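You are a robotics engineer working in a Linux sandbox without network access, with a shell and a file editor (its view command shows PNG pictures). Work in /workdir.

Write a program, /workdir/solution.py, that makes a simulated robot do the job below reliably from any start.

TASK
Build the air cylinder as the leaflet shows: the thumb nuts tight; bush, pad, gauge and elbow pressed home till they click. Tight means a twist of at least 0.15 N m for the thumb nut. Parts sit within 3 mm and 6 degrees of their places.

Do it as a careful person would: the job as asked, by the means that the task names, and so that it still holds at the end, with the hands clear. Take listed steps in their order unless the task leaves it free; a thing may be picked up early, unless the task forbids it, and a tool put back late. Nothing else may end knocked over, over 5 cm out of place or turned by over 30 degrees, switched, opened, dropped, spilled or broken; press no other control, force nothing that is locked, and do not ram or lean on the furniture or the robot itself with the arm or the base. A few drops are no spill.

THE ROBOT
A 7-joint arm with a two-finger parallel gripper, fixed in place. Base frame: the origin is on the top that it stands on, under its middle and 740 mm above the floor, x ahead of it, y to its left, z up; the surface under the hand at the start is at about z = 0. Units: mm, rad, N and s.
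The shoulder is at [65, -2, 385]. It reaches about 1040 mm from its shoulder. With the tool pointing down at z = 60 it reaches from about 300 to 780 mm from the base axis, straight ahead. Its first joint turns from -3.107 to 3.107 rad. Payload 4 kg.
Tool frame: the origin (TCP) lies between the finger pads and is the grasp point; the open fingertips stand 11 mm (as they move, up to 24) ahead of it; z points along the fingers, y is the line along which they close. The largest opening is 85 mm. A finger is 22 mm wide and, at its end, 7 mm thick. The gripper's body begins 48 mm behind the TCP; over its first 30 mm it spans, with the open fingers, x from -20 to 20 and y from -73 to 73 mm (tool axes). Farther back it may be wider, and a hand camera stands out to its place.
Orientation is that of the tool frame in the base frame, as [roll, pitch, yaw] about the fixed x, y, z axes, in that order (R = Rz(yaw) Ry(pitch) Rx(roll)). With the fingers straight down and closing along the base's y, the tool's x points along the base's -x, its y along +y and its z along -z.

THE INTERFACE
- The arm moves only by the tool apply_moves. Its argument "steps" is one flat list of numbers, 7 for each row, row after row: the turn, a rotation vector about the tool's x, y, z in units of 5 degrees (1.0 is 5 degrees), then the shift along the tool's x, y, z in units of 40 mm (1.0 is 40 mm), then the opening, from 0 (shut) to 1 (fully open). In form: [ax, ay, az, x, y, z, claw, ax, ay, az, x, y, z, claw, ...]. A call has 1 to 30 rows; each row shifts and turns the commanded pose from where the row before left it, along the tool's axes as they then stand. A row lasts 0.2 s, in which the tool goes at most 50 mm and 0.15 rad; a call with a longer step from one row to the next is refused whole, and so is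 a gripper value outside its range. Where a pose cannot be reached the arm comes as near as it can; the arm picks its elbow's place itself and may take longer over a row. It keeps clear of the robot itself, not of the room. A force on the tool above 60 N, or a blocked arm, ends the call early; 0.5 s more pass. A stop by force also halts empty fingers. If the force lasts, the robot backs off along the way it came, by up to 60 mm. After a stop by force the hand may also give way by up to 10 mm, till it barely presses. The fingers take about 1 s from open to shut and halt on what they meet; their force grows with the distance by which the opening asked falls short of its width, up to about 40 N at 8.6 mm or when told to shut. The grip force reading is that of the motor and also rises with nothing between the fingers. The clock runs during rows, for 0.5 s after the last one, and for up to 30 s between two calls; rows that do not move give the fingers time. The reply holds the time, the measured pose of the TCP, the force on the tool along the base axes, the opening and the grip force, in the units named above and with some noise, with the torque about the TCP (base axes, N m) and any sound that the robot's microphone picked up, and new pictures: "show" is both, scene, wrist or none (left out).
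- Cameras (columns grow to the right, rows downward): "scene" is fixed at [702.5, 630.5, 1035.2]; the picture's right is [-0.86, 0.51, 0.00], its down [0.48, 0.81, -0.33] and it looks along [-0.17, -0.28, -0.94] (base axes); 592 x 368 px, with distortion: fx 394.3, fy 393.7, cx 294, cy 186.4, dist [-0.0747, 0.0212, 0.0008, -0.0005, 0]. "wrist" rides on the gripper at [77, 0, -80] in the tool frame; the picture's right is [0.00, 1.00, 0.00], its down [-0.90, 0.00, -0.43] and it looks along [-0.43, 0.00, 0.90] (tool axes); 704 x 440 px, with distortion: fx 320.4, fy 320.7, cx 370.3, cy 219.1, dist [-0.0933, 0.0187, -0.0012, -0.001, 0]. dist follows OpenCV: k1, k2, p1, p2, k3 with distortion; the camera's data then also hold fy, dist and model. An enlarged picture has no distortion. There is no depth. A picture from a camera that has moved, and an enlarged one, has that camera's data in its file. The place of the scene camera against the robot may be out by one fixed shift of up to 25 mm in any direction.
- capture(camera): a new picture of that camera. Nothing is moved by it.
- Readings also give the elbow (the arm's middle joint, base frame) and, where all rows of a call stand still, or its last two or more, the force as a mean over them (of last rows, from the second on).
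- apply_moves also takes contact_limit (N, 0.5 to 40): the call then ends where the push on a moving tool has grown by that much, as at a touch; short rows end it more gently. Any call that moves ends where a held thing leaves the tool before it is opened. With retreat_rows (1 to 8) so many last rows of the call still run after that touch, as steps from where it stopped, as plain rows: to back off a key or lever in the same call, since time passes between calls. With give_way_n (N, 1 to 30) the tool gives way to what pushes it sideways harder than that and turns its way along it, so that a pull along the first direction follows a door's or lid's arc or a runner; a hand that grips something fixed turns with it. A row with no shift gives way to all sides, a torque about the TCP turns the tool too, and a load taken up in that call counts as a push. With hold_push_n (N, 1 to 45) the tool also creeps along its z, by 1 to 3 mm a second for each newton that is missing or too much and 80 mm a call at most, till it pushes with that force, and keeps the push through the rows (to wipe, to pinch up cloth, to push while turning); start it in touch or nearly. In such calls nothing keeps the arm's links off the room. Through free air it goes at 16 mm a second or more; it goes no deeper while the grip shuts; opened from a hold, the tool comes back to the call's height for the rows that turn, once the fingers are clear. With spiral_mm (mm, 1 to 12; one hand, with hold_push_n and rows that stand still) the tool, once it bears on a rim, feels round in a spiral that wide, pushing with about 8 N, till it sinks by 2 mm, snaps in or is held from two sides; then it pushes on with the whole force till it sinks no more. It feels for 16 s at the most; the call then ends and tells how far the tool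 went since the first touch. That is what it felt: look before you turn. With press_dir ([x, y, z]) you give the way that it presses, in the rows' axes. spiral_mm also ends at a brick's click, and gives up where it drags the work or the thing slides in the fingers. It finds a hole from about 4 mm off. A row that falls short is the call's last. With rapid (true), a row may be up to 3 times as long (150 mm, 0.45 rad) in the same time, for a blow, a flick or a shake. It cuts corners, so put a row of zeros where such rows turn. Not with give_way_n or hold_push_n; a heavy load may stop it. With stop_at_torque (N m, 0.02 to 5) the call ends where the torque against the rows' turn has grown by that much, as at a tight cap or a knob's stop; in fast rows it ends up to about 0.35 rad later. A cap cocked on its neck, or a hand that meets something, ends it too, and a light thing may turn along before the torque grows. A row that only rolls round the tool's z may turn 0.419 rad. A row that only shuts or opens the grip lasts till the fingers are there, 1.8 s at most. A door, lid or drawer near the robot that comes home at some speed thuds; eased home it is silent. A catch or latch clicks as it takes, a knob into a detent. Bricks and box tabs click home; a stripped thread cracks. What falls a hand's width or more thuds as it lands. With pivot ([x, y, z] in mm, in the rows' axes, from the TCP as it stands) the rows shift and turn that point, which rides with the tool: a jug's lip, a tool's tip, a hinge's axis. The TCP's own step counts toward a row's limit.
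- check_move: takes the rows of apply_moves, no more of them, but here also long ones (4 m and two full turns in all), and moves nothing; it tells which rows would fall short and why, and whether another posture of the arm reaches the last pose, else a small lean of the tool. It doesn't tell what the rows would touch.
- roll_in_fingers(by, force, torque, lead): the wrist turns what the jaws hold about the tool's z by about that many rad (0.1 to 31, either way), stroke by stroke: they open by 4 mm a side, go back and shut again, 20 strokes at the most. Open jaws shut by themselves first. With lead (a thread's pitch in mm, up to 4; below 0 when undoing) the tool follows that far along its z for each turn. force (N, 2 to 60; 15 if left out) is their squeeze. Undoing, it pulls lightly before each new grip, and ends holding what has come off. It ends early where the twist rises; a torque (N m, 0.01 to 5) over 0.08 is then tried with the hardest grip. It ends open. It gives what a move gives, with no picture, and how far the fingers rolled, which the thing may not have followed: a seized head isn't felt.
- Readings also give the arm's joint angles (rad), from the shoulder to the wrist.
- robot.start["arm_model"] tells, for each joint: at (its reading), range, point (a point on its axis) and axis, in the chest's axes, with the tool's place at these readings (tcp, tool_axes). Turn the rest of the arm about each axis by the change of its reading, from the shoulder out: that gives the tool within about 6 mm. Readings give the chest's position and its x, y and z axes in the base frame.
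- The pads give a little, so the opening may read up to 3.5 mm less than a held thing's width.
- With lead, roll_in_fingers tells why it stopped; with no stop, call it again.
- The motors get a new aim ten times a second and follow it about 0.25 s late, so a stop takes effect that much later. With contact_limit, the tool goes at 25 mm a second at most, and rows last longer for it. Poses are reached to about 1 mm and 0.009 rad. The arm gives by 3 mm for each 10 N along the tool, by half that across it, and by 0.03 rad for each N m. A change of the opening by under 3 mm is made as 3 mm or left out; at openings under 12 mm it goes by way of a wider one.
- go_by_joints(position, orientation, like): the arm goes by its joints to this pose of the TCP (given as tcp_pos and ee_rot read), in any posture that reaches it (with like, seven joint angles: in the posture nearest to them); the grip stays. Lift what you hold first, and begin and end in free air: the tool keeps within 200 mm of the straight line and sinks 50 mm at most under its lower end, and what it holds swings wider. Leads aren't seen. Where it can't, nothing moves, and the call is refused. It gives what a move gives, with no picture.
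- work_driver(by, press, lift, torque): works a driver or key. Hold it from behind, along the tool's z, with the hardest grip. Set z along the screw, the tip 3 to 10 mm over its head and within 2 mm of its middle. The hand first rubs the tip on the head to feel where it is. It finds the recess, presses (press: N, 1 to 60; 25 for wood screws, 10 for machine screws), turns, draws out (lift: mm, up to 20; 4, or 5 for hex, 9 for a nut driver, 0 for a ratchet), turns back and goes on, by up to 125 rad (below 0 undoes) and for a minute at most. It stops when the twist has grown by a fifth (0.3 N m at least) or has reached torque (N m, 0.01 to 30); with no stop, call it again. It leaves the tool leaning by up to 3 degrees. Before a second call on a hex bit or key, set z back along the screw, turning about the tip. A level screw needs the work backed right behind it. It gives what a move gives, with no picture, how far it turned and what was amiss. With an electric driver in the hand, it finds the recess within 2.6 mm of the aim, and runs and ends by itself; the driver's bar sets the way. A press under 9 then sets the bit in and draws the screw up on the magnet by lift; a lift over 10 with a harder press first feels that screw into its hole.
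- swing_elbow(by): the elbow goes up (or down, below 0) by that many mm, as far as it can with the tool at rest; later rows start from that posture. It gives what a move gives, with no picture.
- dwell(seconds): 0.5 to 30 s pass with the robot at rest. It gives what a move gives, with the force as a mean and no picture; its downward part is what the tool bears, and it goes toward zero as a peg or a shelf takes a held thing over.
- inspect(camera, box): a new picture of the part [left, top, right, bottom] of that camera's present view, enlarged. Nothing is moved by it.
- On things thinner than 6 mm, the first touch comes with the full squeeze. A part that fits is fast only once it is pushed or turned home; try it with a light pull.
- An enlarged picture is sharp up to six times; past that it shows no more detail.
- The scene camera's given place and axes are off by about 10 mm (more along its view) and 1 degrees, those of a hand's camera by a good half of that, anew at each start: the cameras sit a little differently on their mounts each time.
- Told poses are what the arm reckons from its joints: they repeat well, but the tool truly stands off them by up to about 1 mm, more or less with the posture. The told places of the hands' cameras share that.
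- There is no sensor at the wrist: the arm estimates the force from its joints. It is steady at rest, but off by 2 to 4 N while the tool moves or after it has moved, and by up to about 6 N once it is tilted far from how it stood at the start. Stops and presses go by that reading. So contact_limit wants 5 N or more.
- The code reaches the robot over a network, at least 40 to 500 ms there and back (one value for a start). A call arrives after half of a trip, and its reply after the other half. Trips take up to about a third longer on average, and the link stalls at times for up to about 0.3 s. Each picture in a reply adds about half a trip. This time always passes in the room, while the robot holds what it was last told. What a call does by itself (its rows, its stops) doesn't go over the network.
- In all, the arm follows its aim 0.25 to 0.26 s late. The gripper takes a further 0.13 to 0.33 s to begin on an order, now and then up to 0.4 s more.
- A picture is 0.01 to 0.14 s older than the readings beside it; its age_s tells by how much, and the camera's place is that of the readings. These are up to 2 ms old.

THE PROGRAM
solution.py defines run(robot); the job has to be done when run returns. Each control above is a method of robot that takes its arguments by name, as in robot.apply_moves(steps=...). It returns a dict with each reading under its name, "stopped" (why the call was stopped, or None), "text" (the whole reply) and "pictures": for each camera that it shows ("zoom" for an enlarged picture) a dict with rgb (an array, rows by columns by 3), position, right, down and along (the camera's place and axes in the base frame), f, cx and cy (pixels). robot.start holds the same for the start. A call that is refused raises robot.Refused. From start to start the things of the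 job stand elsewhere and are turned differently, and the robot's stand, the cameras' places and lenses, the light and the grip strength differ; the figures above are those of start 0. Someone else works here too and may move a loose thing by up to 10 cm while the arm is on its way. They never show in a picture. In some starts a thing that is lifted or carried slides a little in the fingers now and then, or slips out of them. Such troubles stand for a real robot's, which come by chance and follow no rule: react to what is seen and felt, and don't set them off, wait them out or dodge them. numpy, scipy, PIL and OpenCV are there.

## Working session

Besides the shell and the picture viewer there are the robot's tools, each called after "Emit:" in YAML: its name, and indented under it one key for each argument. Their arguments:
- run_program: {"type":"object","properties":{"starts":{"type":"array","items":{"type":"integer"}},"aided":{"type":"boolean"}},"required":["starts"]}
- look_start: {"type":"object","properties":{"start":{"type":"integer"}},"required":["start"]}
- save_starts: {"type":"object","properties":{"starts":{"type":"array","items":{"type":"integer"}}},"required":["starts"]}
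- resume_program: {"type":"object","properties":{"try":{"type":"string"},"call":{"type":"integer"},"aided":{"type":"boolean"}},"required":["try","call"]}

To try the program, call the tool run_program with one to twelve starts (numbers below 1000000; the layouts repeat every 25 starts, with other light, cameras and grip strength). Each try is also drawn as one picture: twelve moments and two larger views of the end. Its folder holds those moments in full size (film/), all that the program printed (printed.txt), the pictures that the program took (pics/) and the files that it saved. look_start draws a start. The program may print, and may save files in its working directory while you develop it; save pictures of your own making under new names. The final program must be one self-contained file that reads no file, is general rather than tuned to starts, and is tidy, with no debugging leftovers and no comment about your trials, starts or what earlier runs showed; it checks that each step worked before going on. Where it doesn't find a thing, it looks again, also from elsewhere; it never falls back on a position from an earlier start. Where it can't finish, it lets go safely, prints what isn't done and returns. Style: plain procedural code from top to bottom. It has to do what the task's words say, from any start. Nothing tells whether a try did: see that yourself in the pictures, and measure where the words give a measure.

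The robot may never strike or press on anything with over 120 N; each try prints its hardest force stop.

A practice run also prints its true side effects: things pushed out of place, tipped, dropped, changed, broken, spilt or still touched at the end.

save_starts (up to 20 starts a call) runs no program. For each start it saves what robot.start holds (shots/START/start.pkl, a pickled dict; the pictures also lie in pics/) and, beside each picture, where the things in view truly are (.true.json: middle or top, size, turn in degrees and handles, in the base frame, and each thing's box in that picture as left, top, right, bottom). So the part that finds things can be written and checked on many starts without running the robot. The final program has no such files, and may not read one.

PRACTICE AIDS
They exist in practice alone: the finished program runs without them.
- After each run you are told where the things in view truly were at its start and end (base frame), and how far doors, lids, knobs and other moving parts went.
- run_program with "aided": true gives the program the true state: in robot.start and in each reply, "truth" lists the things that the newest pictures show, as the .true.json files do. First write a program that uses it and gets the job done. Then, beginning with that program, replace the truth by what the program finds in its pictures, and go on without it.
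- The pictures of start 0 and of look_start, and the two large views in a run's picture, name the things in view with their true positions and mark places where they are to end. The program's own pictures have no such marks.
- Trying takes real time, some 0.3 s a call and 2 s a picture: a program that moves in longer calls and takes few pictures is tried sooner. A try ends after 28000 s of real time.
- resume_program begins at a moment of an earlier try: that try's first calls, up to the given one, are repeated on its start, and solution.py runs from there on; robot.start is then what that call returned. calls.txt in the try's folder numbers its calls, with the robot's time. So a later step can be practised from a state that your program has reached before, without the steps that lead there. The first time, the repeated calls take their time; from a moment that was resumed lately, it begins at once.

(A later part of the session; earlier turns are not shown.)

```bash
cd /workdir; cat src/p0_geo.py src/p1_things.py
```

```text
"""Builds the air cylinder: finds the fixture and the parts with the hand camera, then fits them in the leaflet's order.

Lengths are in mm. A pose is a 4 x 4 matrix. A shape is a list of solids, each turned or drawn along its own z.
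"""
import itertools

import cv2
import numpy as np
from scipy.spatial import cKDTree

X, Y, Z = np.eye(3)
PI = np.pi
S = {}


# ---------------------------------------------------------------- poses

def unit(v):
    return v / (np.linalg.norm(v, axis=-1, keepdims=True) + 1e-12)


def wrap(angle):
    return (angle + PI) % (2 * PI) - PI


def frame(at=(0, 0, 0), turn=(0, 0, 0)):
    """The pose at a point, turned by a rotation vector."""
    T = np.eye(4)
    T[:3, :3] = cv2.Rodrigues(np.array(turn, float))[0]
    T[:3, 3] = at
    return T


def spin(axis, angle):
    return frame(turn=axis * angle)


def turns(vectors):
    """Rotation matrices of many rotation vectors."""
    a = np.linalg.norm(vectors, axis=1)[:, None, None]
    K = np.cross(np.eye(3), unit(vectors)[:, None])
    return np.eye(3) + np.sin(a) * K + (1 - np.cos(a)) * K @ K


def inv(T):
    U = np.eye(4)
    U[:3, :3] = T[:3, :3].T
    U[:3, 3] = -T[:3, :3].T @ T[:3, 3]
    return U


def apply(T, points):
    return np.asarray(points, float) @ T[:3, :3].T + T[:3, 3]


def turn_of(T):
    return cv2.Rodrigues(np.ascontiguousarray(T[:3, :3]))[0].ravel()


def angle_between(a, b):
    return np.arccos(np.clip(unit(a) @ unit(b), -1, 1))


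def swing(a, b):
    """The shortest turn that takes direction a to direction b."""
    axis = np.cross(a, b)
    return spin(unit(axis) if np.linalg.norm(axis) > 1e-9 else X, angle_between(a, b))


def placed(T, at):
    U = T.copy()
    U[:3, 3] = at
    return U


def heading(v):
    return np.arctan2(v[1], v[0])


def circle(count):
    a = np.arange(count) * 2 * PI / count
    return np.c_[np.cos(a), np.sin(a), 0 * a]


# ---------------------------------------------------------------- shapes

def solid(colour, outer, bore=None, corners=None, at=(0, 0, 0), turn=(0, 0, 0)):
    """Outer and bore are lists of (z, radius). With corners it is a prism; with one outer pair, a flat mark."""
    return dict(colour=colour, outer=np.array(outer, float), bore=None if bore is None else np.array(bore, float),
                corners=None if corners is None else np.array(corners, float), pose=frame(at, turn))


def block(colour, low, high, bore=None):
    (x0, y0, z0), (x1, y1, z1) = low, high
    return solid(colour, [(z0, 1), (z1, 1)], bore, [(x0, y0), (x1, y0), (x1, y1), (x0, y1)])


def moved(shape, T):
    return [dict(s, pose=T @ s['pose']) for s in shape]


def sides(s):
    return zip(s['corners'], np.roll(s['corners'], -1, 0))


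def inside(s, P, margin=0.0):
    """Which of the points, given in the solid's own frame, lie in it."""
    z, rho = P[..., 2], np.hypot(P[..., 0], P[..., 1])
    ok = (z > s['outer'][0, 0] + margin) & (z < s['outer'][-1, 0] - margin)
    if s['corners'] is None:
        ok &= rho < np.interp(z, *s['outer'].T) - margin
    else:
        for a, b in sides(s):
            n = unit(np.array([b[1] - a[1], a[0] - b[0]]))
            ok &= P[..., 0] * n[0] + P[..., 1] * n[1] < a @ n - margin
    if s['bore'] is not None:
        ok &= rho > np.interp(z, *s['bore'].T) + margin
    return ok


def bounds(s):
    c = s['outer'][:, 1].max() * np.array([[-1, -1], [1, 1]]) if s['corners'] is None else s['corners']
    return np.r_[c.min(0), s['outer'][0, 0]], np.r_[c.max(0), s['outer'][-1, 0]]


def hidden(shape, P, eye):
    """Which of the points the shape hides from the eye."""
    out = np.zeros(len(P), bool)
    for s in shape:
        if s['colour'] in SEE_THROUGH or len(s['outer']) == 1:
            continue
        U = inv(s['pose'])
        p = apply(U, P)
        d = unit(apply(U, eye) - p) + 1e-9
        a, b = ((end - p) / d for end in bounds(s))
        near, far = np.minimum(a, b).max(1).clip(0), np.maximum(a, b).min(1)
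        k = np.flatnonzero((far > near + 0.2) & ~out)
        if len(k):
            t = near[k, None] + (far - near)[k, None] * np.linspace(0.2, 0.99, 12) ** 2
            out[k] = inside(s, p[k, None] + t[..., None] * d[k, None], 0.08).any(1)
    return out


def spread(a, b, step):
    """Evenly spaced points between a and b."""
    n = max(1, round(np.linalg.norm(b - a) / step))
    return a + np.outer((np.arange(n) + 0.5) / n, b - a)


def outline(shape, eye, step, screens=()):
    """Points on the edges that the eye sees, and the edges' directions there."""
    points, tangents = [], []
    for s in shape:
        eye_here, outer = apply(inv(s['pose']), eye), s['outer']
        rings, lines = [] if s['bore'] is None else list(s['bore']), []
        if s['corners'] is None:
            rings += list(outer)
            for (z0, r0), (z1, r1) in zip(outer, outer[1:]):
                c = (r0 + (r1 - r0) / (z1 - z0) * (eye_here[2] - z0)) / (np.hypot(*eye_here[:2]) + 1e-9)
                if z1 - z0 > 2.5 and abs(c) < 1:
                    for a in heading(eye_here) + np.arccos(c) * np.array([-1, 1]):
                        out = np.array([np.cos(a), np.sin(a), 0])
                        lines.append((r0 * out + z0 * Z, r1 * out + z1 * Z))
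        else:
            for a, b in sides(s):
                lines += [(np.r_[a, z], np.r_[b, z]) for z in outer[:, 0]]
                lines.append((np.r_[a, outer[0, 0]], np.r_[a, outer[-1, 0]]))
        pieces = [(spread(a, b, step), unit(b - a)) for a, b in lines]
        for z, r in rings:
            out = circle(max(8, int(2 * PI * r / step)))
            pieces.append((r * out + z * Z, out[:, [1, 0, 2]] * [-1, 1, 0]))
        points.append(apply(s['pose'], np.vstack([p for p, _ in pieces])))
        tangents.append(np.vstack([d + 0 * p for p, d in pieces]) @ s['pose'][:3, :3].T)
    points, tangents = np.vstack(points), np.vstack(tangents)
    seen = ~hidden([*shape, *screens], points, eye)
    return points[seen], tangents[seen]


def skin(shape, step):
    """Points about a step apart on the shape's surface, with their normals and the number of their solid."""
    rows = []
    for number, s in enumerate(shape):
        if len(s['outer']) == 1:
            continue
        pieces = []
        if s['corners'] is None:
            bore = s['outer'][[0, -1]] * [1, 0] if s['bore'] is None else s['bore']
            profile = np.vstack([s['outer'], bore[::-1], s['outer'][:1]])
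            for a, b in zip(profile, profile[1:]):
                dz, dr = unit(b - a)
                for z, r in spread(a, b, step):
                    if r > 0 and np.linalg.norm(b - a) > 0.3 * step:
                        out = circle(max(6, int(2 * PI * r / step)))
                        pieces.append((r * out + z * Z, dz * out - dr * Z))
        else:
            low, high = bounds(s)
            for a, b in sides(s):
                for z in spread(low[2:], high[2:], step):
                    pieces.append((spread(np.r_[a, z], np.r_[b, z], step), unit(np.cross(np.r_[b - a, 0], Z))))
            xs, ys = (spread(low[i:i + 1], high[i:i + 1], step) for i in (0, 1))
            sheet = np.stack(np.meshgrid(xs, ys, (low[2] + high[2]) / 2), -1).reshape(-1, 3)
            sheet = sheet[inside(s, sheet)] * [1, 1, 0]
            pieces += [(sheet + low[2] * Z, -Z), (sheet + high[2] * Z, Z)]
        for p, n in pieces:
            rows.append(np.c_[apply(s['pose'], p), (n + 0 * p) @ s['pose'][:3, :3].T, np.full(len(p), number)])
    rows = np.vstack(rows)
    for s in shape:
        rows = rows[~inside(s, apply(inv(s['pose']), rows[:, :3] + 0.2 * rows[:, 3:6]))]
    return rows[:, :3], rows[:, 3:6], rows[:, 6].astype(int)


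# ---------------------------------------------------------------- the things of the job

SEE_THROUGH = ('glass', 'wire')
RODS = [(-31, -31), (31, 31), (31, -31), (-31, 31)]
HEXAGON = circle(6)[:, [1, 0]][::-1]
FORWARD = dict(at=(0, 0, 27.7), turn=(PI / 2, 0, 0))

# Each shape stands as in the finished cylinder, with its foot at z = 0. The fixture's y points to the leaflet.
SHAPES = dict(
    fixture=[block('board', (-97, -52, 0), (97, 52, 8)), block('steel', (-39, -39, 8), (39, 39, 30)),
             block('steel', (-92, -14.8, 8), (-39, 14.8, 30)), block('steel', (39, -14.8, 8), (92, 14.8, 30)),
             solid('steel', [(31.5, 22.6), (34, 22.6), (36, 20.4)]),
             solid('black', [(30, 4.5)], at=(-76, 0, 0)), solid('black', [(30, 5.5)], at=(76, 0, 0)),
             *[solid('steel', [(30, 2.8), (124.8, 2.8), (126.3, 2)], at=(x, y, 0)) for x, y in RODS],
             *[solid('steel', [(8.8, 5.5)], at=(x, y, 0)) for x in (-84, 84) for y in (-38, 38)]],
    barrel=[solid('glass', [(0, 27), (70, 27)], [(0, 24), (70, 24)])],
    piston=[solid('steel', [(0, 21), (1, 21.8), (4, 21.8)]), solid('black', [(4, 22.5), (9.5, 22.5)]),
            solid('steel', [(9.5, 21.8), (14, 21.8)]), solid('steel', [(14, 6), (121, 6), (122, 5)]),
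            solid('steel', [(122, 4), (129.7, 4), (131, 2.7)])],
    tube=[solid('blue', [(0, 11), (1.3, 12.4), (18.7, 12.4), (20, 11)], [(0, 7.7), (1.2, 6.5), (18.8, 6.5), (20, 7.7)])],
    ring=[solid('orange', [(0, 10.5), (1, 11.5), (9, 11.5), (10, 10.5)], [(0, 7.7), (1.2, 6.5), (8.8, 6.5), (10, 7.7)])],
    spring=[solid('wire', [(1.2, 15.9), (41.6, 15.9)], [(1.2, 13.9), (41.6, 13.9)])],
    cap=[solid('red', [(0, 20.4), (2, 22.6), (6, 22.6)], [(0, 9.2), (6, 9.2)]),
         block('red', (-40, -40, 6), (40, 40, 22), [(6, 9.2), (22, 9.2)]),
         solid('red', [(22, 15), (34, 15)], [(22, 9.2), (33, 9.2), (34, 10.3)]),
         *[solid('black', [(22, 3.8)], at=(x, y, 0)) for x, y in RODS]],
    nut=[solid('brass', [(0, 7), (9.5, 7)], [(0, 4.5), (1.2, 3.3), (9.5, 3.3)]),
         solid('brass', [(9.5, 11.1), (20, 11), (21, 10.1)], [(9.5, 3.4), (21, 3.4)])],
    bush=[solid('brass', [(0, 8), (1, 9), (16.3, 9)], [(0, 7.5), (1, 6.5), (16.3, 6.5)]),
          solid('brass', [(16.3, 14), (24, 14), (25, 13)], [(16.3, 6.5), (25, 6.7)])],
    pad=[solid('black', [(0, 9), (10.5, 9)], [(0, 4.2), (10.5, 4.2)]),
         solid('black', [(10.5, 15.8), (17.6, 16), (20, 13.5)])],
    gauge=[solid('brass', [(0, 3), (1, 4), (11, 4)]), solid('brass', [(11, 1), (18, 1)], corners=8 * HEXAGON),
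           solid('black', [(18.8, 18), (33, 18)]), solid('white', [(33, 16.5), (34, 16.5)])],
    elbow=[solid('brass', [(0, 4), (1, 5), (11, 5)]), solid('brass', [(11, 1), (16, 1)], corners=9.3 * HEXAGON),
           solid('black', [(16, 8), (37, 8)]), solid('black', [(0, 6.5), (18, 6.5)], **FORWARD),
           solid('red', [(18, 6.2), (20, 6.2)], [(18, 3), (20, 3)], **FORWARD)])

ORDER = ['barrel', 'piston', 'tube', 'ring', 'spring', 'cap', 'nut', 'nut', 'nut', 'nut', 'bush', 'pad', 'gauge', 'elbow']

# The tilts, in degrees, at which each part comes to rest on a flat top, the usual ones more than once.
RESTS = dict(barrel=[0, 0, 0, 12, 90], piston=[0, 0, 98], tube=[0, 0, 0, 90], ring=[0, 0, 35, 90], spring=[0, 0, 90],
             cap=[0, 0, 0, 0, 0, 180], nut=[0, 0, 90, 180], bush=[0, 0, 90, 180], pad=[0, 0, 90, 180],
             gauge=[0, 0, 90, 180], elbow=[90, 94, 159, 180])

# Where the pads may press on a part: width, stretch of its axis, and the frame along whose y they close.
PLAIN = np.eye(4)
GRIPS = dict(barrel=[(54, 0, 70, PLAIN)], piston=[(12, 14, 121, PLAIN)], tube=[(24.6, 1, 19, PLAIN)],
             ring=[(23, 0.5, 9.5, PLAIN)], spring=[(32.6, 1, 42, PLAIN)],
             cap=[(30, 22, 34, spin(Z, a)) for a in (0, PI / 6, PI / 3)],
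             nut=[(22.2, 10, 20.5, PLAIN)], bush=[(28, 16, 25, PLAIN), (18, 1, 16, PLAIN)], pad=[(32, 10, 18, PLAIN)],
             gauge=[(36, 18, 34, PLAIN)],
             elbow=[(28, 22, 33.5, frame((0, -6, 0))),
                    *[(16, 17, 37, spin(Z, PI / 2 + a)) for a in (0, -0.5, 0.5)],
                    *[(13, 9, 20, frame(**FORWARD) @ spin(Z, a)) for a in (0, -0.4, 0.4)],
                    *[(10, 1, 11, spin(Z, a)) for a in (0, -0.4, 0.4)]])

# Heights of a part's foot over the table: where it arrives, where it enters, where it is let go and where it ends.
HEIGHTS = dict(barrel=(140, 36, 30, 30), piston=(140, 100, 36, 36), tube=(178, 167, 91, 50), ring=(178, 167, 100, 70),
               spring=(178, 167, 69, 50), cap=(180, 121, 94, 94), nut=(138, 126.3, 116, 116), bush=(178, 167, 112, 112),
               pad=(178, 167, 158, 158), gauge=(44, 30, 19, 19), elbow=(44, 30, 19, 19))
EITHER_END_UP = ('barrel', 'tube', 'ring', 'spring')
PRESSED = ('bush', 'pad', 'gauge', 'elbow')

# The nuts' thread: its pitch, the turns that bring a nut almost onto the cap, and the twist (N m) taken for tight.
PITCH, FREE_TURNS, TIGHT = 1.0, 5.9, 0.18

# The leaflet and the wall in the fixture's frame; the robot's stand and column in the base frame.
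LEAFLET = [solid('white', [(-170, 1), (170, 1)], corners=[(0, 232), (0, 400), (-275, 400), (-275, 335)],
                 turn=(0, PI / 2, 0))]
STAND = [block('black', (-90, -145, 96), (135, 212, 145)), solid('black', [(0, 125), (20, 125)]),
         solid('black', [(20, 60), (96, 60)], at=(0, 0, 0)), solid('white', [(145, 60), (440, 60)], at=(60, 0, 0))]
```

```bash
cd /workdir; cat src/p2_arm.py
```

```text
# ---------------------------------------------------------------- the arm

SHOULDER = np.array([60.0, 0, 385])
UPPER_ARM, FOREARM, WRIST_TO_TCP = 420.8, 314.3, 309.5
WIDEST = 85.0
DOWN = spin(X, PI)


def call(control, **arguments):
    """Uses one of the robot's controls and keeps the readings."""
    reply = getattr(S['robot'], control)(**arguments)
    if 'tcp_pos' in reply:
        take_readings(reply)
    S['told'] += reply['text']
    return reply


def take_readings(reply):
    roll, pitch, yaw = reply['ee_rot']
    S['tool'] = frame(reply['tcp_pos'], Z * yaw) @ spin(Y, pitch) @ spin(X, roll)
    S['width'], S['force'] = reply['grip_width'], np.array(reply['wrist_force'], float)
    S['joints'] = np.array(reply['joint angles'], float)


def postures(poses):
    """For each tool pose, with the elbow upright: how awkward it is (infinite if out of reach), and the wrist's roll."""
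    poses = np.asarray(poses).reshape(-1, 4, 4)
    w = (poses[:, :3, 3] - WRIST_TO_TCP * poses[:, :3, 2] - SHOULDER).T
    span, out = np.linalg.norm(w, axis=0), np.hypot(w[0], w[1])
    bend = np.arccos(((span ** 2 - UPPER_ARM ** 2 - FOREARM ** 2) / (2 * UPPER_ARM * FOREARM)).clip(-1, 1))
    lean = np.arctan2(out, w[2]) - np.arctan2(FOREARM * np.sin(bend), UPPER_ARM + FOREARM * np.cos(bend))
    M = turns(np.outer(-lean - bend, Y)) @ turns(np.outer(-heading(w), Z)) @ poses[:, :3, :3]
    swivel, pitch, roll = abs(heading(M[:, :2, 2].T)), np.arccos(M[:, 2, 2].clip(-1, 1)), np.arctan2(M[:, 2, 1], M[:, 2, 0])
    fine = ((262 < span) & (span < 722) & (out > 170) & (abs(heading(w)) < 2.9) & (lean > 0.1)
            & (0.25 < pitch) & (pitch < 1.95) & (swivel < 2.7) & (abs(roll) < 2.9))
    return np.where(fine, 1.5 * (swivel - 1.6).clip(0), np.inf), roll


def links(joints):
    """The tool's pose, and a point on and the direction of each joint's axis."""
    model, T, points, axes = S['arm'], frame(SHOULDER * Z), [], []
    for point, axis, change in zip(np.array(model['point']), unit(np.array(model['axis'])), joints - model['at']):
        points.append(apply(T, point))
        axes.append(T[:3, :3] @ axis)
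        R = spin(axis, change)
        T = T @ placed(R, point - R[:3, :3] @ point)
    tool = frame(model['tcp'])
    tool[:3, :3] = np.transpose(model['tool_axes'])
    return T @ tool, np.array(points), np.array(axes)


def arm_follows(way):
    """Whether the arm, going the way with the least joint motion, keeps within its joints' ranges and its elbow clear."""
    joints, now, (low, high) = S['joints'], S['joints'], np.transpose(S['arm']['range'])
    for goal in way:
        for _ in range(2):
            T, points, axes = links(joints)
            J = np.c_[np.cross(axes, T[:3, 3] - points), axes].T
            step = J.T @ np.linalg.solve(J @ J.T + 1e-6 * np.eye(6), np.r_[(goal - T)[:3, 3], turn_of(goal @ inv(T))])
            joints = joints + step
        if (joints < low + 0.05).any() or (joints > high - 0.05).any() or abs(step).max() > 0.05:
            return False
        if abs(joints[2]) > max(1.3, abs(now[2]) + 0.1) or joints[5] * np.sign(now[5]) < min(0.2, abs(now[5]) - 0.05):
            return False
        if min(((S['room'] - p) ** 2).sum(1).min() for p in (points[3], (points[3] + points[5]) / 2)) < 85 ** 2:
            return False
    return True


def fingertip(width):
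    """How far the fingertips stand ahead of the TCP at this opening."""
    return np.sqrt(57.5 ** 2 - (width / 2 - 5.7) ** 2) - 33.1


def hand_boxes(width):
    """The hand as (low, high) corners in the tool frame; the first two boxes are the pads."""
    tip, h = fingertip(width), width / 2
    fingers = [(11, h, h + 6.8, tip - 37.5, tip), (8, h + 6, h + 13, tip - 42, tip - 6),
               (13.5, h, h + 22, tip - 50, tip - 40), (13.5, np.clip(7, h - 9, h), h + 32, tip - 64, tip - 44),
               (20, 7, h + 32 + 0.22 * (WIDEST - width), -64, tip - 58)]
    boxes = [box for x, y0, y1, z0, z1 in fingers
             for box in ([(-x, y0, z0), (x, y1, z1)], [(-x, -y1, z0), (x, -y0, z1)])]
    body = 62 + 0.14 * width
    return np.array(boxes + [[(-20, -body, -103), (20, body, -48)], [(-38, -38, -145), (38, 38, -90)],
                             [(-56, -14, -126), (-30, 14, -86)], [(35, -15, -125), (96, 15, -78)],
                             [(25, -50, -172), (77, 50, -140)], [(-46, -46, -360), (46, 46, -140)]], float)


def gap(T, boxes, points):
    """The least distance, up to 40, from boxes that ride on the pose T to the points."""
    P = apply(inv(T), points)
    P = P[((P > boxes[:, 0].min(0) - 40) & (P < boxes[:, 1].max(0) + 40)).all(1)].astype(np.float32)
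    least = 40.0
    for low, high in boxes.astype(np.float32) if len(P) else ():
        d = np.maximum(low - P, P - high)
        least = min(least, (np.linalg.norm(d.clip(0), axis=1) + d.max(1).clip(None, 0)).min())
    return least


def clearance(T, boxes, points):
    """The same, with the table taken into account."""
    lowest = T[2, 3] + (boxes * T[2, :3]).min(1).sum(1).min()
    return min(lowest - S['table'], gap(T, boxes, points))


def between(A, B, count):
    """Poses along the straight way from A (left out) to B."""
    turn = turn_of(inv(A) @ B)
    return [placed(A @ frame(turn=turn * t), A[:3, 3] + t * (B[:3, 3] - A[:3, 3]))
            for t in np.arange(1, count + 1) / count]


def follow(poses, opening=None, stride=40, rest=0, **options):
    """Takes the tool through the poses; returns why it stopped early, or None."""
    S['opening'] = S['opening'] if opening is None else float(np.clip(opening, 0, WIDEST))
    claw, rows, here = S['opening'] / WIDEST, [], S['tool']
    for goal in poses:
        step = inv(here) @ goal
        count = int(max(np.linalg.norm(step[:3, 3]) / stride, np.linalg.norm(turn_of(step)) / 0.13)) + 1
        for pose in between(here, goal, count):
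            step, here = inv(here) @ pose, pose
            rows.append([*np.degrees(turn_of(step)) / 5, *step[:3, 3] / 40, claw])
    rows += [[0, 0, 0, 0, 0, 0, claw]] * rest
    for i in range(0, len(rows), 30):
        stopped = call('apply_moves', steps=[float(x) for row in rows[i:i + 30] for x in row], **options)['stopped']
        if S['held'] and (S['width'] < S['held']['width'] - 4 or 'left the tool' in (stopped or '')):
            lose_load()
        if stopped:
            return stopped
    return None


def lose_load():
    """Notes that the held part has fallen, and opens the fingers."""
    thing, S['held'] = S['held'], None
    T = S['tool'] @ thing['grip']
    thing['pose'] = placed(T, T[:3, 3] * (1, 1, 0))
    call('dwell', seconds=3)
    raise RuntimeError(f"the {thing['kind']} slipped out of the fingers")


def polar(T, roll):
    """A pose as bearing, radius and height about the first joint, lean (two numbers) and twist."""
    at = T[:3, 3] - SHOULDER * X
    R = spin(Z, -heading(at)) @ T
    lean = swing(-Z, R[:3, 2])
    twist = heading((inv(lean) @ R)[:3, 0])
    return np.array([heading(at), np.hypot(at[0], at[1]), at[2], *turn_of(lean)[:2], roll + wrap(twist - roll)])


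def from_polar(c):
    return frame(SHOULDER * X, Z * c[0]) @ frame((c[1], 0, c[2]), (c[3], c[4], 0)) @ spin(Z, c[5]) @ DOWN


def route(goal, boxes, points, then=None):
    """The lowest free way to the goal (up, across and down) from which the arm can go straight on to a further pose."""
    start = S['tool']
    a, b = polar(start, S['joints'][6]), polar(goal, S['joints'][6])
    twists = [b[5] + k * 2 * PI for k in (0, -1, 1) if abs(b[5] + k * 2 * PI) < 4.2]
    ends = [(T, min(0.6 * room, room - 0.5)) for T in (start, goal) for room in [clearance(T, boxes, points)]]
    onward = [] if then is None else between(goal, then, 1 + int(np.linalg.norm((then - goal)[:3, 3]) / 20))

    def free(T):
        away = [room + 0.25 * np.linalg.norm((T - end)[:2, 3]) + 30 * np.linalg.norm((T - end)[:3, :3]) for end, room in ends]
        return clearance(T, boxes, points) > min(18, *away)

    for twist, rise in itertools.product(twists, (None, 0, 30, 60, 100, 150, 220, 300)):
        b[5] = twist
        corners = [a, b] if rise is None else [a, *[np.r_[c[:2], max(a[2], b[2]) + rise, c[3:]] for c in (a, b)], b]
        way = []
        for c, d in zip(corners, corners[1:]):
            length = np.abs(d - c) * [max(c[1], d[1]), 1, 1, 300, 300, 200]
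            count = int(np.linalg.norm(length) / 22) + (length.max() > 1e-6)
            way += [from_polar(c + (d - c) * (i + 1) / count) for i in range(count)]
        if all(map(free, way[len(way) // 2:] + way[:len(way) // 2])) and arm_follows(way + onward):
            return way
    return None


def thin_out(way):
    """Drops poses that lie so close to their neighbours that one row can cover them."""
    kept = [S['tool']]
    for T, after in zip(way, way[1:]):
        step, on = inv(kept[-1]) @ after, after[:3, 3] - T[:3, 3]
        if (np.linalg.norm(step[:3, 3]) > 46 or np.linalg.norm(turn_of(step)) > 0.129
                or angle_between(T[:3, 3] - kept[-1][:3, 3], on) > 0.5):
            kept.append(T)
    return kept[1:] + way[-1:]


def load_boxes():
    """The hand as it is now, with what it holds."""
    boxes = hand_boxes(S['width'])
    if S['held']:
        P = apply(S['held']['grip'], cloud(S['held']['kind']))
        boxes = np.vstack([boxes, [[P.min(0), P.max(0)]]])
    return boxes


def travel(goal, opening=None, rest=1, then=None):
    """Takes the tool to the goal clear of everything known; returns whether it got there."""
    if S['swung']:
        S['swung'] = False
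        call('swing_elbow', by=200)
    boxes = load_boxes() if opening is None else np.vstack([load_boxes(), hand_boxes(opening)[:10]])
    way = route(goal, boxes, obstacles(goal[:3, 3]), then)
    if way is None:
        note('    no route')
        return False
    if follow(thin_out(way), opening, stride=47, rest=rest):
        raise RuntimeError('the arm met something on its way')
    S['swung'] = abs(np.sin(S['joints'][2])) > 0.6
    return np.linalg.norm((S['tool'] - goal)[:3, 3]) < 8


def reach(goal, opening=None, rest=1, then=None):
    """Travels to the goal, if need be by way of an upright posture."""
    if travel(goal, opening, rest, then):
        return True
    straighten_arm()
    return travel(goal, opening, rest, then)


def straighten_arm():
    """Goes to a high, open place in front of the fixture and sets the elbow upright there."""
    bearing = heading(apply(S['fixture'], (0, -100, 0)) - SHOULDER)
    for twist in (0, np.sign(S['joints'][6]), S['joints'][6]):
        T = from_polar([bearing, 470, 380, 0, 0, twist])
        if travel(T) or twist == S['joints'][6] and clearance(S['tool'], load_boxes(), obstacles(T[:3, 3])) > 39:
            like = [bearing, 0.45, 0, 1.35, 0, 1.33, twist]
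            try:
                call('go_by_joints', position=T[:3, 3].tolist(), orientation=[PI, 0, float(heading(T[:3, 0]))],
                     like=[float(q) for q in like])
            except S['robot'].Refused:
                call('swing_elbow', by=200)
            return


def cloud(kind):
    """Points on the surface of a thing, in its own frame."""
    if ('cloud', kind) not in S:
        S['cloud', kind] = skin(SHAPES[kind], 5 if kind == 'fixture' else 3.5)[0]
    return S['cloud', kind]


def obstacles(near, leave_out=None):
    """Points on everything that the hand has to keep clear of, set closest round one place."""
    P = np.vstack([S['room'], S['clutter'], *[apply(t['pose'], cloud(t['kind'])) for t in S['things']
                                              if t is not leave_out and t is not S['held']]])
    size = np.where(np.linalg.norm(P[:, :2] - near[:2], axis=1) < 75, 2, 11)
    return P[np.unique(P // size[:, None] @ [1e8, 1e4, 1] + size / 20, return_index=True)[1]]
```

```bash
cd /workdir; cat src/p3_see.py
```

```text
# ---------------------------------------------------------------- pictures

# Mean and spread of log(red / green), log(blue / green) and log(brightness), all taken against the table's green.
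COLOURS = dict(
    table=[(0, 0, -0.05), (0.04, 0.04, 0.28)], board=[(0.25, 0.14, -0.13), (0.04, 0.04, 0.2)],
    steel=[(0.2, 0.05, 0.3), (0.06, 0.06, 0.35)], white=[(0.18, 0.12, 0.72), (0.05, 0.05, 0.18)],
    black=[(0.18, 0.03, -0.75), (0.08, 0.09, 0.42)], blue=[(-0.17, 0.6, 0), (0.12, 0.15, 0.42)],
    orange=[(0.73, -0.54, 0.42), (0.12, 0.2, 0.35)], red=[(1.02, 0, 0.2), (0.24, 0.08, 0.4)],
    brass=[(0.32, -0.34, 0), (0.13, 0.18, 0.6)], glass=[(0.08, 0.12, -0.05), (0.06, 0.045, 0.2)],
    wire=[(0.18, 0.06, 0.14), (0.05, 0.06, 0.3)])
NAMES = list(COLOURS)
UNSEEN = 64 ** 3
SIGHT = np.array([0, -0.2, 0.98])


def camera_pose(shot):
    u, _, v = np.linalg.svd(np.c_[shot['right'], shot['down'], shot['along']])
    T = np.eye(4)
    T[:3, :3], T[:3, 3] = u @ v, shot['position']
    return T


def camera(view):
    return view['tool'] @ S['mount']


def project(view, P):
    return P[..., :2] / P[..., 2:] * view['f'] + view['centre']


def picture(point, size):
    """An enlarged picture, about size mm high, round a point."""
    lens, P = S['lens'], apply(inv(S['tool'] @ S['mount']), point)
    x = P[:2] / P[2]
    u, v = x * (1 + lens['dist'][0] * (x @ x) + lens['dist'][1] * (x @ x) ** 2) * lens['f'] + (lens['cx'], lens['cy'])
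    rows, columns = lens['rgb'].shape[:2]
    high = np.clip(size * lens['f'] / P[2], rows / 6, rows)
    wide = high * columns / rows
    left, top = np.clip(u - wide / 2, 0, columns - wide), np.clip(v - high / 2, 0, rows - high)
    shot = call('inspect', camera='wrist', box=[int(n) for n in (left, top, left + wide, top + high)])['pictures']['zoom']
    return dict(tool=camera_pose(shot) @ inv(S['told mount']), rgb=shot['rgb'], f=shot['f'],
                centre=np.array([shot['cx'], shot['cy']]), scale=shot['f'] / P[2], width=S['width'])


def look_from(point, wish, distance, roll=None):
    """Puts the camera about that far from the point, as near to the wished direction and wrist roll as it can."""
    roll = 0.7 * S['joints'][6] if roll is None else roll
    sight = S['mount'][:3, :3] @ unit(SIGHT)
    ways = [unit(wish)] + [np.sin(a) * out + np.cos(a) * Z for a in (0.12, 0.3, 0.5, 0.7, 0.9) for out in circle(12)]
    choices = sorted(itertools.product(ways, (1, 1.25, 1.6)), key=lambda c: angle_between(c[0], wish) + c[1])
    boxes, points, tries = load_boxes(), obstacles(point), 0
    for way, farther in choices:
        eye = point + way * distance * farther
        ray = placed(swing(Z, -way), eye)
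        if gap(ray, np.array([[(-5, -5, 0), (5, 5, distance * farther - 70)]]), points) < 3:
            continue
        poses = [swing(-Z, -way) @ spin(Z, yaw) @ DOWN @ swing(sight, Z) for yaw in np.arange(16) * PI / 8]
        poses = [placed(R, eye - R[:3, :3] @ S['mount'][:3, 3]) for R in poses]
        poses = [(T, r) for T, strain, r in zip(poses, *postures(poses)) if strain < 0.1 and abs(r) < 2.8]
        for T, _ in sorted(poses, key=lambda c: abs(c[1] - roll) + angle_between(c[0][:3, 2], -Z)):
            if clearance(T, boxes, points) > 25:
                tries += 1
                if tries == 7 and 'fixture' in S:
                    straighten_arm()
                if tries > 20 or travel(T, rest=2):
                    return tries <= 20
    return False


def learn_colours(views):
    """Tabulates, for every pixel colour, how much likelier each paint is than the table or a board."""
    rgb = np.vstack([v['rgb'][::3, ::3].reshape(-1, 3) for v in views]) + 8.0
    hue = np.log(rgb[:, [0, 2]] / rgb[:, 1:2])
    green = (hue.sum(1) < -0.19) & (hue[:, 0] < 0.04) & (hue[:, 1] > -0.45) & (rgb[:, 1] > 50)
    if green.mean() < 0.03:
        return False
    levels = np.arange(64) * 4 + 9.5
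    c = np.log(np.stack(np.meshgrid(levels, levels, levels, indexing='ij'), -1).reshape(-1, 3)
               / np.median(rgb[green], 0)).astype(np.float32)
    c = np.c_[c[:, 0] - c[:, 1], c[:, 2] - c[:, 1], c.max(1)]
    likely = {name: np.exp(-0.5 * (((c - mean) / spread_) ** 2).sum(1)) / np.prod(spread_)
              for name, (mean, spread_) in COLOURS.items()}
    ground = (likely['table'] + likely['board']) / 2 + 4
    odds = np.array([np.log((likely[name] + 0.15 * ground) / ground).clip(None, 2.5) for name in NAMES])
    S['odds'] = np.c_[odds, np.zeros(len(NAMES))].astype(np.float16)
    return True


def hand_shape(view):
    return moved([block('black', *box) for box in hand_boxes(view['width'])[:10]], view['tool'])


def coarse(view):
    """A picture as searches use it: colour codes with the fingers blanked, and blurred edge directions."""
    if 'coarse' not in view:
        shrink = min(1.0, 2.0 / view['scale'])
        rgb = cv2.resize(view['rgb'], None, fx=shrink, fy=shrink, interpolation=cv2.INTER_AREA)
        small = dict(f=view['f'] * shrink, centre=(view['centre'] + 0.5) * shrink - 0.5)
        smooth = cv2.GaussianBlur(rgb.astype(np.float32), (0, 0), 0.7)
        code = (smooth / 4).astype(np.int32) @ np.array([4096, 64, 1], np.int32)
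        dx, dy = (cv2.Sobel(np.log(smooth + 25), -1, *d) / 8 for d in ((1, 0), (0, 1)))
        edges = np.stack([(dx * dx - dy * dy).sum(2), 2 * (dx * dy).sum(2)], -1)
        edges /= np.linalg.norm(edges, axis=2, keepdims=True) + 0.002
        blank = np.zeros(code.shape, np.uint8)
        for box in hand_boxes(view['width'])[:8]:
            P = apply(inv(S['mount']), list(itertools.product(*(box + [[-2], [2]]).T)))
            P[:, 2] = P[:, 2].clip(5)
            cv2.fillConvexPoly(blank, cv2.convexHull(project(small, P).astype(np.int32)), 1)
        blank[[0, -1]], blank[:, [0, -1]] = 1, 1
        code[blank > 0], edges[blank > 0] = UNSEEN, 0
        view['coarse'] = dict(small, code=code, edges=cv2.GaussianBlur(edges, (0, 0), 1.3).astype(np.float16))
    return view['coarse']


def pixels(small, P):
    """Rows and columns of points in the camera's frame; what falls outside lands on the blank border."""
    rows, columns = small['code'].shape
    depth = small['f'] / P[..., 2].clip(1)
    return ((P[..., 1] * depth + small['centre'][1] + 0.5).clip(0, rows - 1).astype(np.int32),
            (P[..., 0] * depth + small['centre'][0] + 0.5).clip(0, columns - 1).astype(np.int32))


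# ---------------------------------------------------------------- matching shapes to pictures

def sphere(count):
    z, a = 1 - (2 * np.arange(count) + 1) / count, np.arange(count) * 2.39996
    return np.c_[np.sqrt(1 - z * z) * np.cos(a), np.sqrt(1 - z * z) * np.sin(a), z]


ASPECTS = sphere(240)


def aspect(kind, number):
    """Samples of what a thing shows from one side: surface point, paint, edge point and direction, point beside it."""
    if ('skin', kind) not in S:
        S['skin', kind] = skin(SHAPES[kind], 4 if kind == 'fixture' else 2)
    if ('aspect', kind, number) not in S:
        shape, eye, count = SHAPES[kind], 600 * ASPECTS[number], 160 if kind == 'fixture' else 56
        points, normals, owner = S['skin', kind]
        share = (normals @ ASPECTS[number]).clip(0)
        share[share > 0] *= ~hidden(shape, (points + 0.2 * normals)[share > 0], eye)
        picks = np.searchsorted(np.cumsum(share) / share.sum(), (np.arange(count) + 0.5) / count)
        edge, along = outline(shape, eye, 2)
        k = np.linspace(0, len(edge) - 1, count).astype(int)
        paints = [NAMES.index(shape[i]['colour']) for i in owner[picks]]
        flat = swing(Z, ASPECTS[number])[:3, :3]
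        round_about = points[picks, None] + np.vstack([r * circle(7) for r in (5, 9, 14)]) @ flat.T
        apart = cKDTree(points @ flat[:, :2]).query(round_about @ flat[:, :2])[0]
        beside = round_about[np.arange(count), abs(apart - 4.5).argmin(1)]
        beside[apart.max(1) < 3] = beside[apart.max(1).argmax()]
        S['aspect', kind, number] = np.c_[points[picks], paints, edge[k], along[k], beside].astype(np.float32)
    return S['aspect', kind, number]


def match(kind, poses, views):
    """How well the pictures agree with the thing at each of many poses: by colour, and by edges."""
    colour, edge, weight = np.zeros((3, len(poses)))
    for view in views:
        small, C = coarse(view), (inv(camera(view)) @ poses).astype(np.float32)
        k = np.flatnonzero(small['code'][pixels(small, C[:, :3, :3] @ middle(kind) + C[:, :3, 3])] != UNSEEN)
        if not len(k):
            continue
        R, t = C[k, :3, :3], C[k, None, :3, 3]
        numbers, which = np.unique((-(t @ R)[:, 0] @ ASPECTS.T).argmax(1), return_inverse=True)
        samples = np.array([aspect(kind, n) for n in numbers])[which]
        R = R.transpose(0, 2, 1)
        code, beside = (small['code'][pixels(small, samples[..., i:i + 3] @ R + t)] for i in (0, 10))
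        paint, P, D = samples[..., 3].astype(int), samples[..., 4:7] @ R + t, samples[..., 7:10] @ R
        du, dv = (D[..., i] * P[..., 2] - P[..., i] * D[..., 2] for i in (0, 1))
        e = small['edges'][pixels(small, P)].astype(np.float32)
        colour[k] += (S['odds'][paint, code].astype(np.float32) - 0.7 * S['odds'][paint, beside].astype(np.float32).clip(0)).mean(1)
        edge[k] += ((e[..., 0] * (dv * dv - du * du) - e[..., 1] * 2 * du * dv) / (du * du + dv * dv + 1e-6)).mean(1)
        weight[k] += (code != UNSEEN).mean(1)
    return colour / (weight + 0.4), edge / (weight + 0.4)


def merit(kind, poses, views):
    colour, edge = match(kind, poses, views)
    return 0.25 * colour + edge


def height(kind):
    return max(s['outer'][-1, 0] for s in SHAPES[kind])


def middle(kind):
    return Z * min(25, height(kind) / 2)


def climb(kind, poses, views, shift, turn, rounds=8, brood=24):
    """Improves each pose by ever smaller random changes; returns the poses, best first, and their merits."""
    for size in np.geomspace(1, 0.12, rounds):
        young = np.repeat(poses, brood, 0)
        change = S['dice'].normal(size=(len(young), 6)) * size * np.r_[shift, turn]
        change[::brood] = 0
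        centre = young[:, :3, :3] @ middle(kind) + young[:, :3, 3]
        young[:, :3, :3] = turns(change[:, 3:]) @ young[:, :3, :3]
        young[:, :3, 3] = centre + change[:, :3] - young[:, :3, :3] @ middle(kind)
        merits = merit(kind, young, views).reshape(-1, brood)
        poses = young[np.arange(len(poses)) * brood + merits.argmax(1)]
    order = np.argsort(-merits.max(1))
    return poses[order], merits.max(1)[order]


def measure(view, shape, T, span, screens=()):
    """Finds the shape's edges in a picture within span mm of where the pose T puts them.

    Gives points of the shape, the planes through the camera on which they were seen, and weights."""
    C = inv(camera(view)) @ T
    step = max(1.0, 3 / view['scale'])
    P, D = outline(shape, inv(C)[:3, 3], step, moved([*hand_shape(view), *screens], inv(T)))
    seen = apply(C, P)
    uv = project(view, seen)
    k = (uv > 4).all(1) & (uv < np.array(view['rgb'].shape[1::-1]) - 5).all(1) & (seen[:, 2] > 20)
    if k.sum() < 8:
        return None
    P, uv = P[k], uv[k]
    along = unit(project(view, apply(C, P + 0.1 * D[k])) - uv)
    across = along[:, ::-1] * [1, -1]
    span = max(1.5, span * view['f'] / seen[k, 2].mean())
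    t = np.arange(-int(span) - 3, int(span) + 4.0)
    smooth = cv2.GaussianBlur(view['rgb'].astype(np.float32), (0, 0), 0.8)
    spots = uv[:, None] + t[:, None] * across[:, None]
    line = sum(cv2.remap(smooth, (spots + s * along[:, None]).astype(np.float32), None, cv2.INTER_LINEAR,
                         borderMode=cv2.BORDER_REPLICATE) for s in (-1.5, 0, 1.5)) / 3
    slope = np.linalg.norm(line[:, 2:] - line[:, :-2], axis=2) / 2
    a, b, c, t = slope[:, :-2], slope[:, 1:-1], slope[:, 2:], t[2:-2]
    appeal = np.where((b >= a) & (b > c), np.sqrt(b), 0) * np.exp(-0.7 * (t / span) ** 2)
    best = np.arange(len(uv)), appeal.argmax(1)
    a, b, c = a[best], b[best], c[best]
    uv = uv + (t[best[1]] + np.clip(0.5 * (a - c) / (a - 2 * b + c - 1e-6), -0.5, 0.5))[:, None] * across
    planes = unit(np.cross(np.c_[uv - view['centre'], np.full(len(uv), view['f'])], np.c_[along, np.zeros(len(uv))]))
    return dict(view=view, points=P, planes=planes, weights=(appeal[best] > 0) * b * b / (b * b + 12),
                trust=step / 5 / max(0.12, 0.35 / view['scale']) ** 2)


def solve(found, T, prior, pivot, slack, tolerance, with_mount=False):
    """The pose that best explains measured edges, held to the prior pose by a slack in shift and turn."""
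    stiffness = 1 / np.r_[slack, [10, 10, 20, 0.03, 0.03, 0.03] if with_mount else [1e-6] * 6] ** 2
    for _ in range(4):
        centre = apply(T, pivot)
        H = np.diag(stiffness)
        g = stiffness * np.r_[centre - apply(prior, pivot), turn_of(T @ inv(prior)), np.zeros(6)]
        for m in found:
            eye, P = camera(m['view']), apply(T, m['points'])
            seen, N = apply(inv(eye), P), m['planes'] @ eye[:3, :3].T
            m['miss'] = (m['planes'] * seen).sum(1)
            J = np.c_[N, np.cross(P - centre, N), -m['planes'], np.cross(m['planes'], seen)]
            w = m['weights'] * m['trust'] / (1 + (m['miss'] / tolerance) ** 2) ** 2
            H, g = H + J.T @ (J * w[:, None]), g + J.T @ (w * m['miss'])
        x = -np.linalg.solve(H, g)
        T = frame(centre + x[:3], x[3:6]) @ frame(-centre) @ T
        if with_mount:
            S['mount'] = S['mount'] @ frame(x[6:9], x[9:])
    return T


def fit(views, shape, T, slack, pivot=(0, 0, 0), spans=(2.5, 1.5, 0.8, 0.5), screens=(), prior=None):
    """Refines a pose on the edges; also tells what share of the outline lies on one."""
    prior = T if prior is None else prior
    for span in spans:
        found = [m for m in (measure(view, shape, T, span, screens) for view in views) if m]
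        if not found:
            return T, 0.0
        T = solve(found, T, prior, pivot, slack, max(0.4, 0.7 * span))
    return T, np.concatenate([m['weights'] * (abs(m['miss']) < max(0.45, 0.9 / m['view']['scale'])) for m in found]).mean()
```

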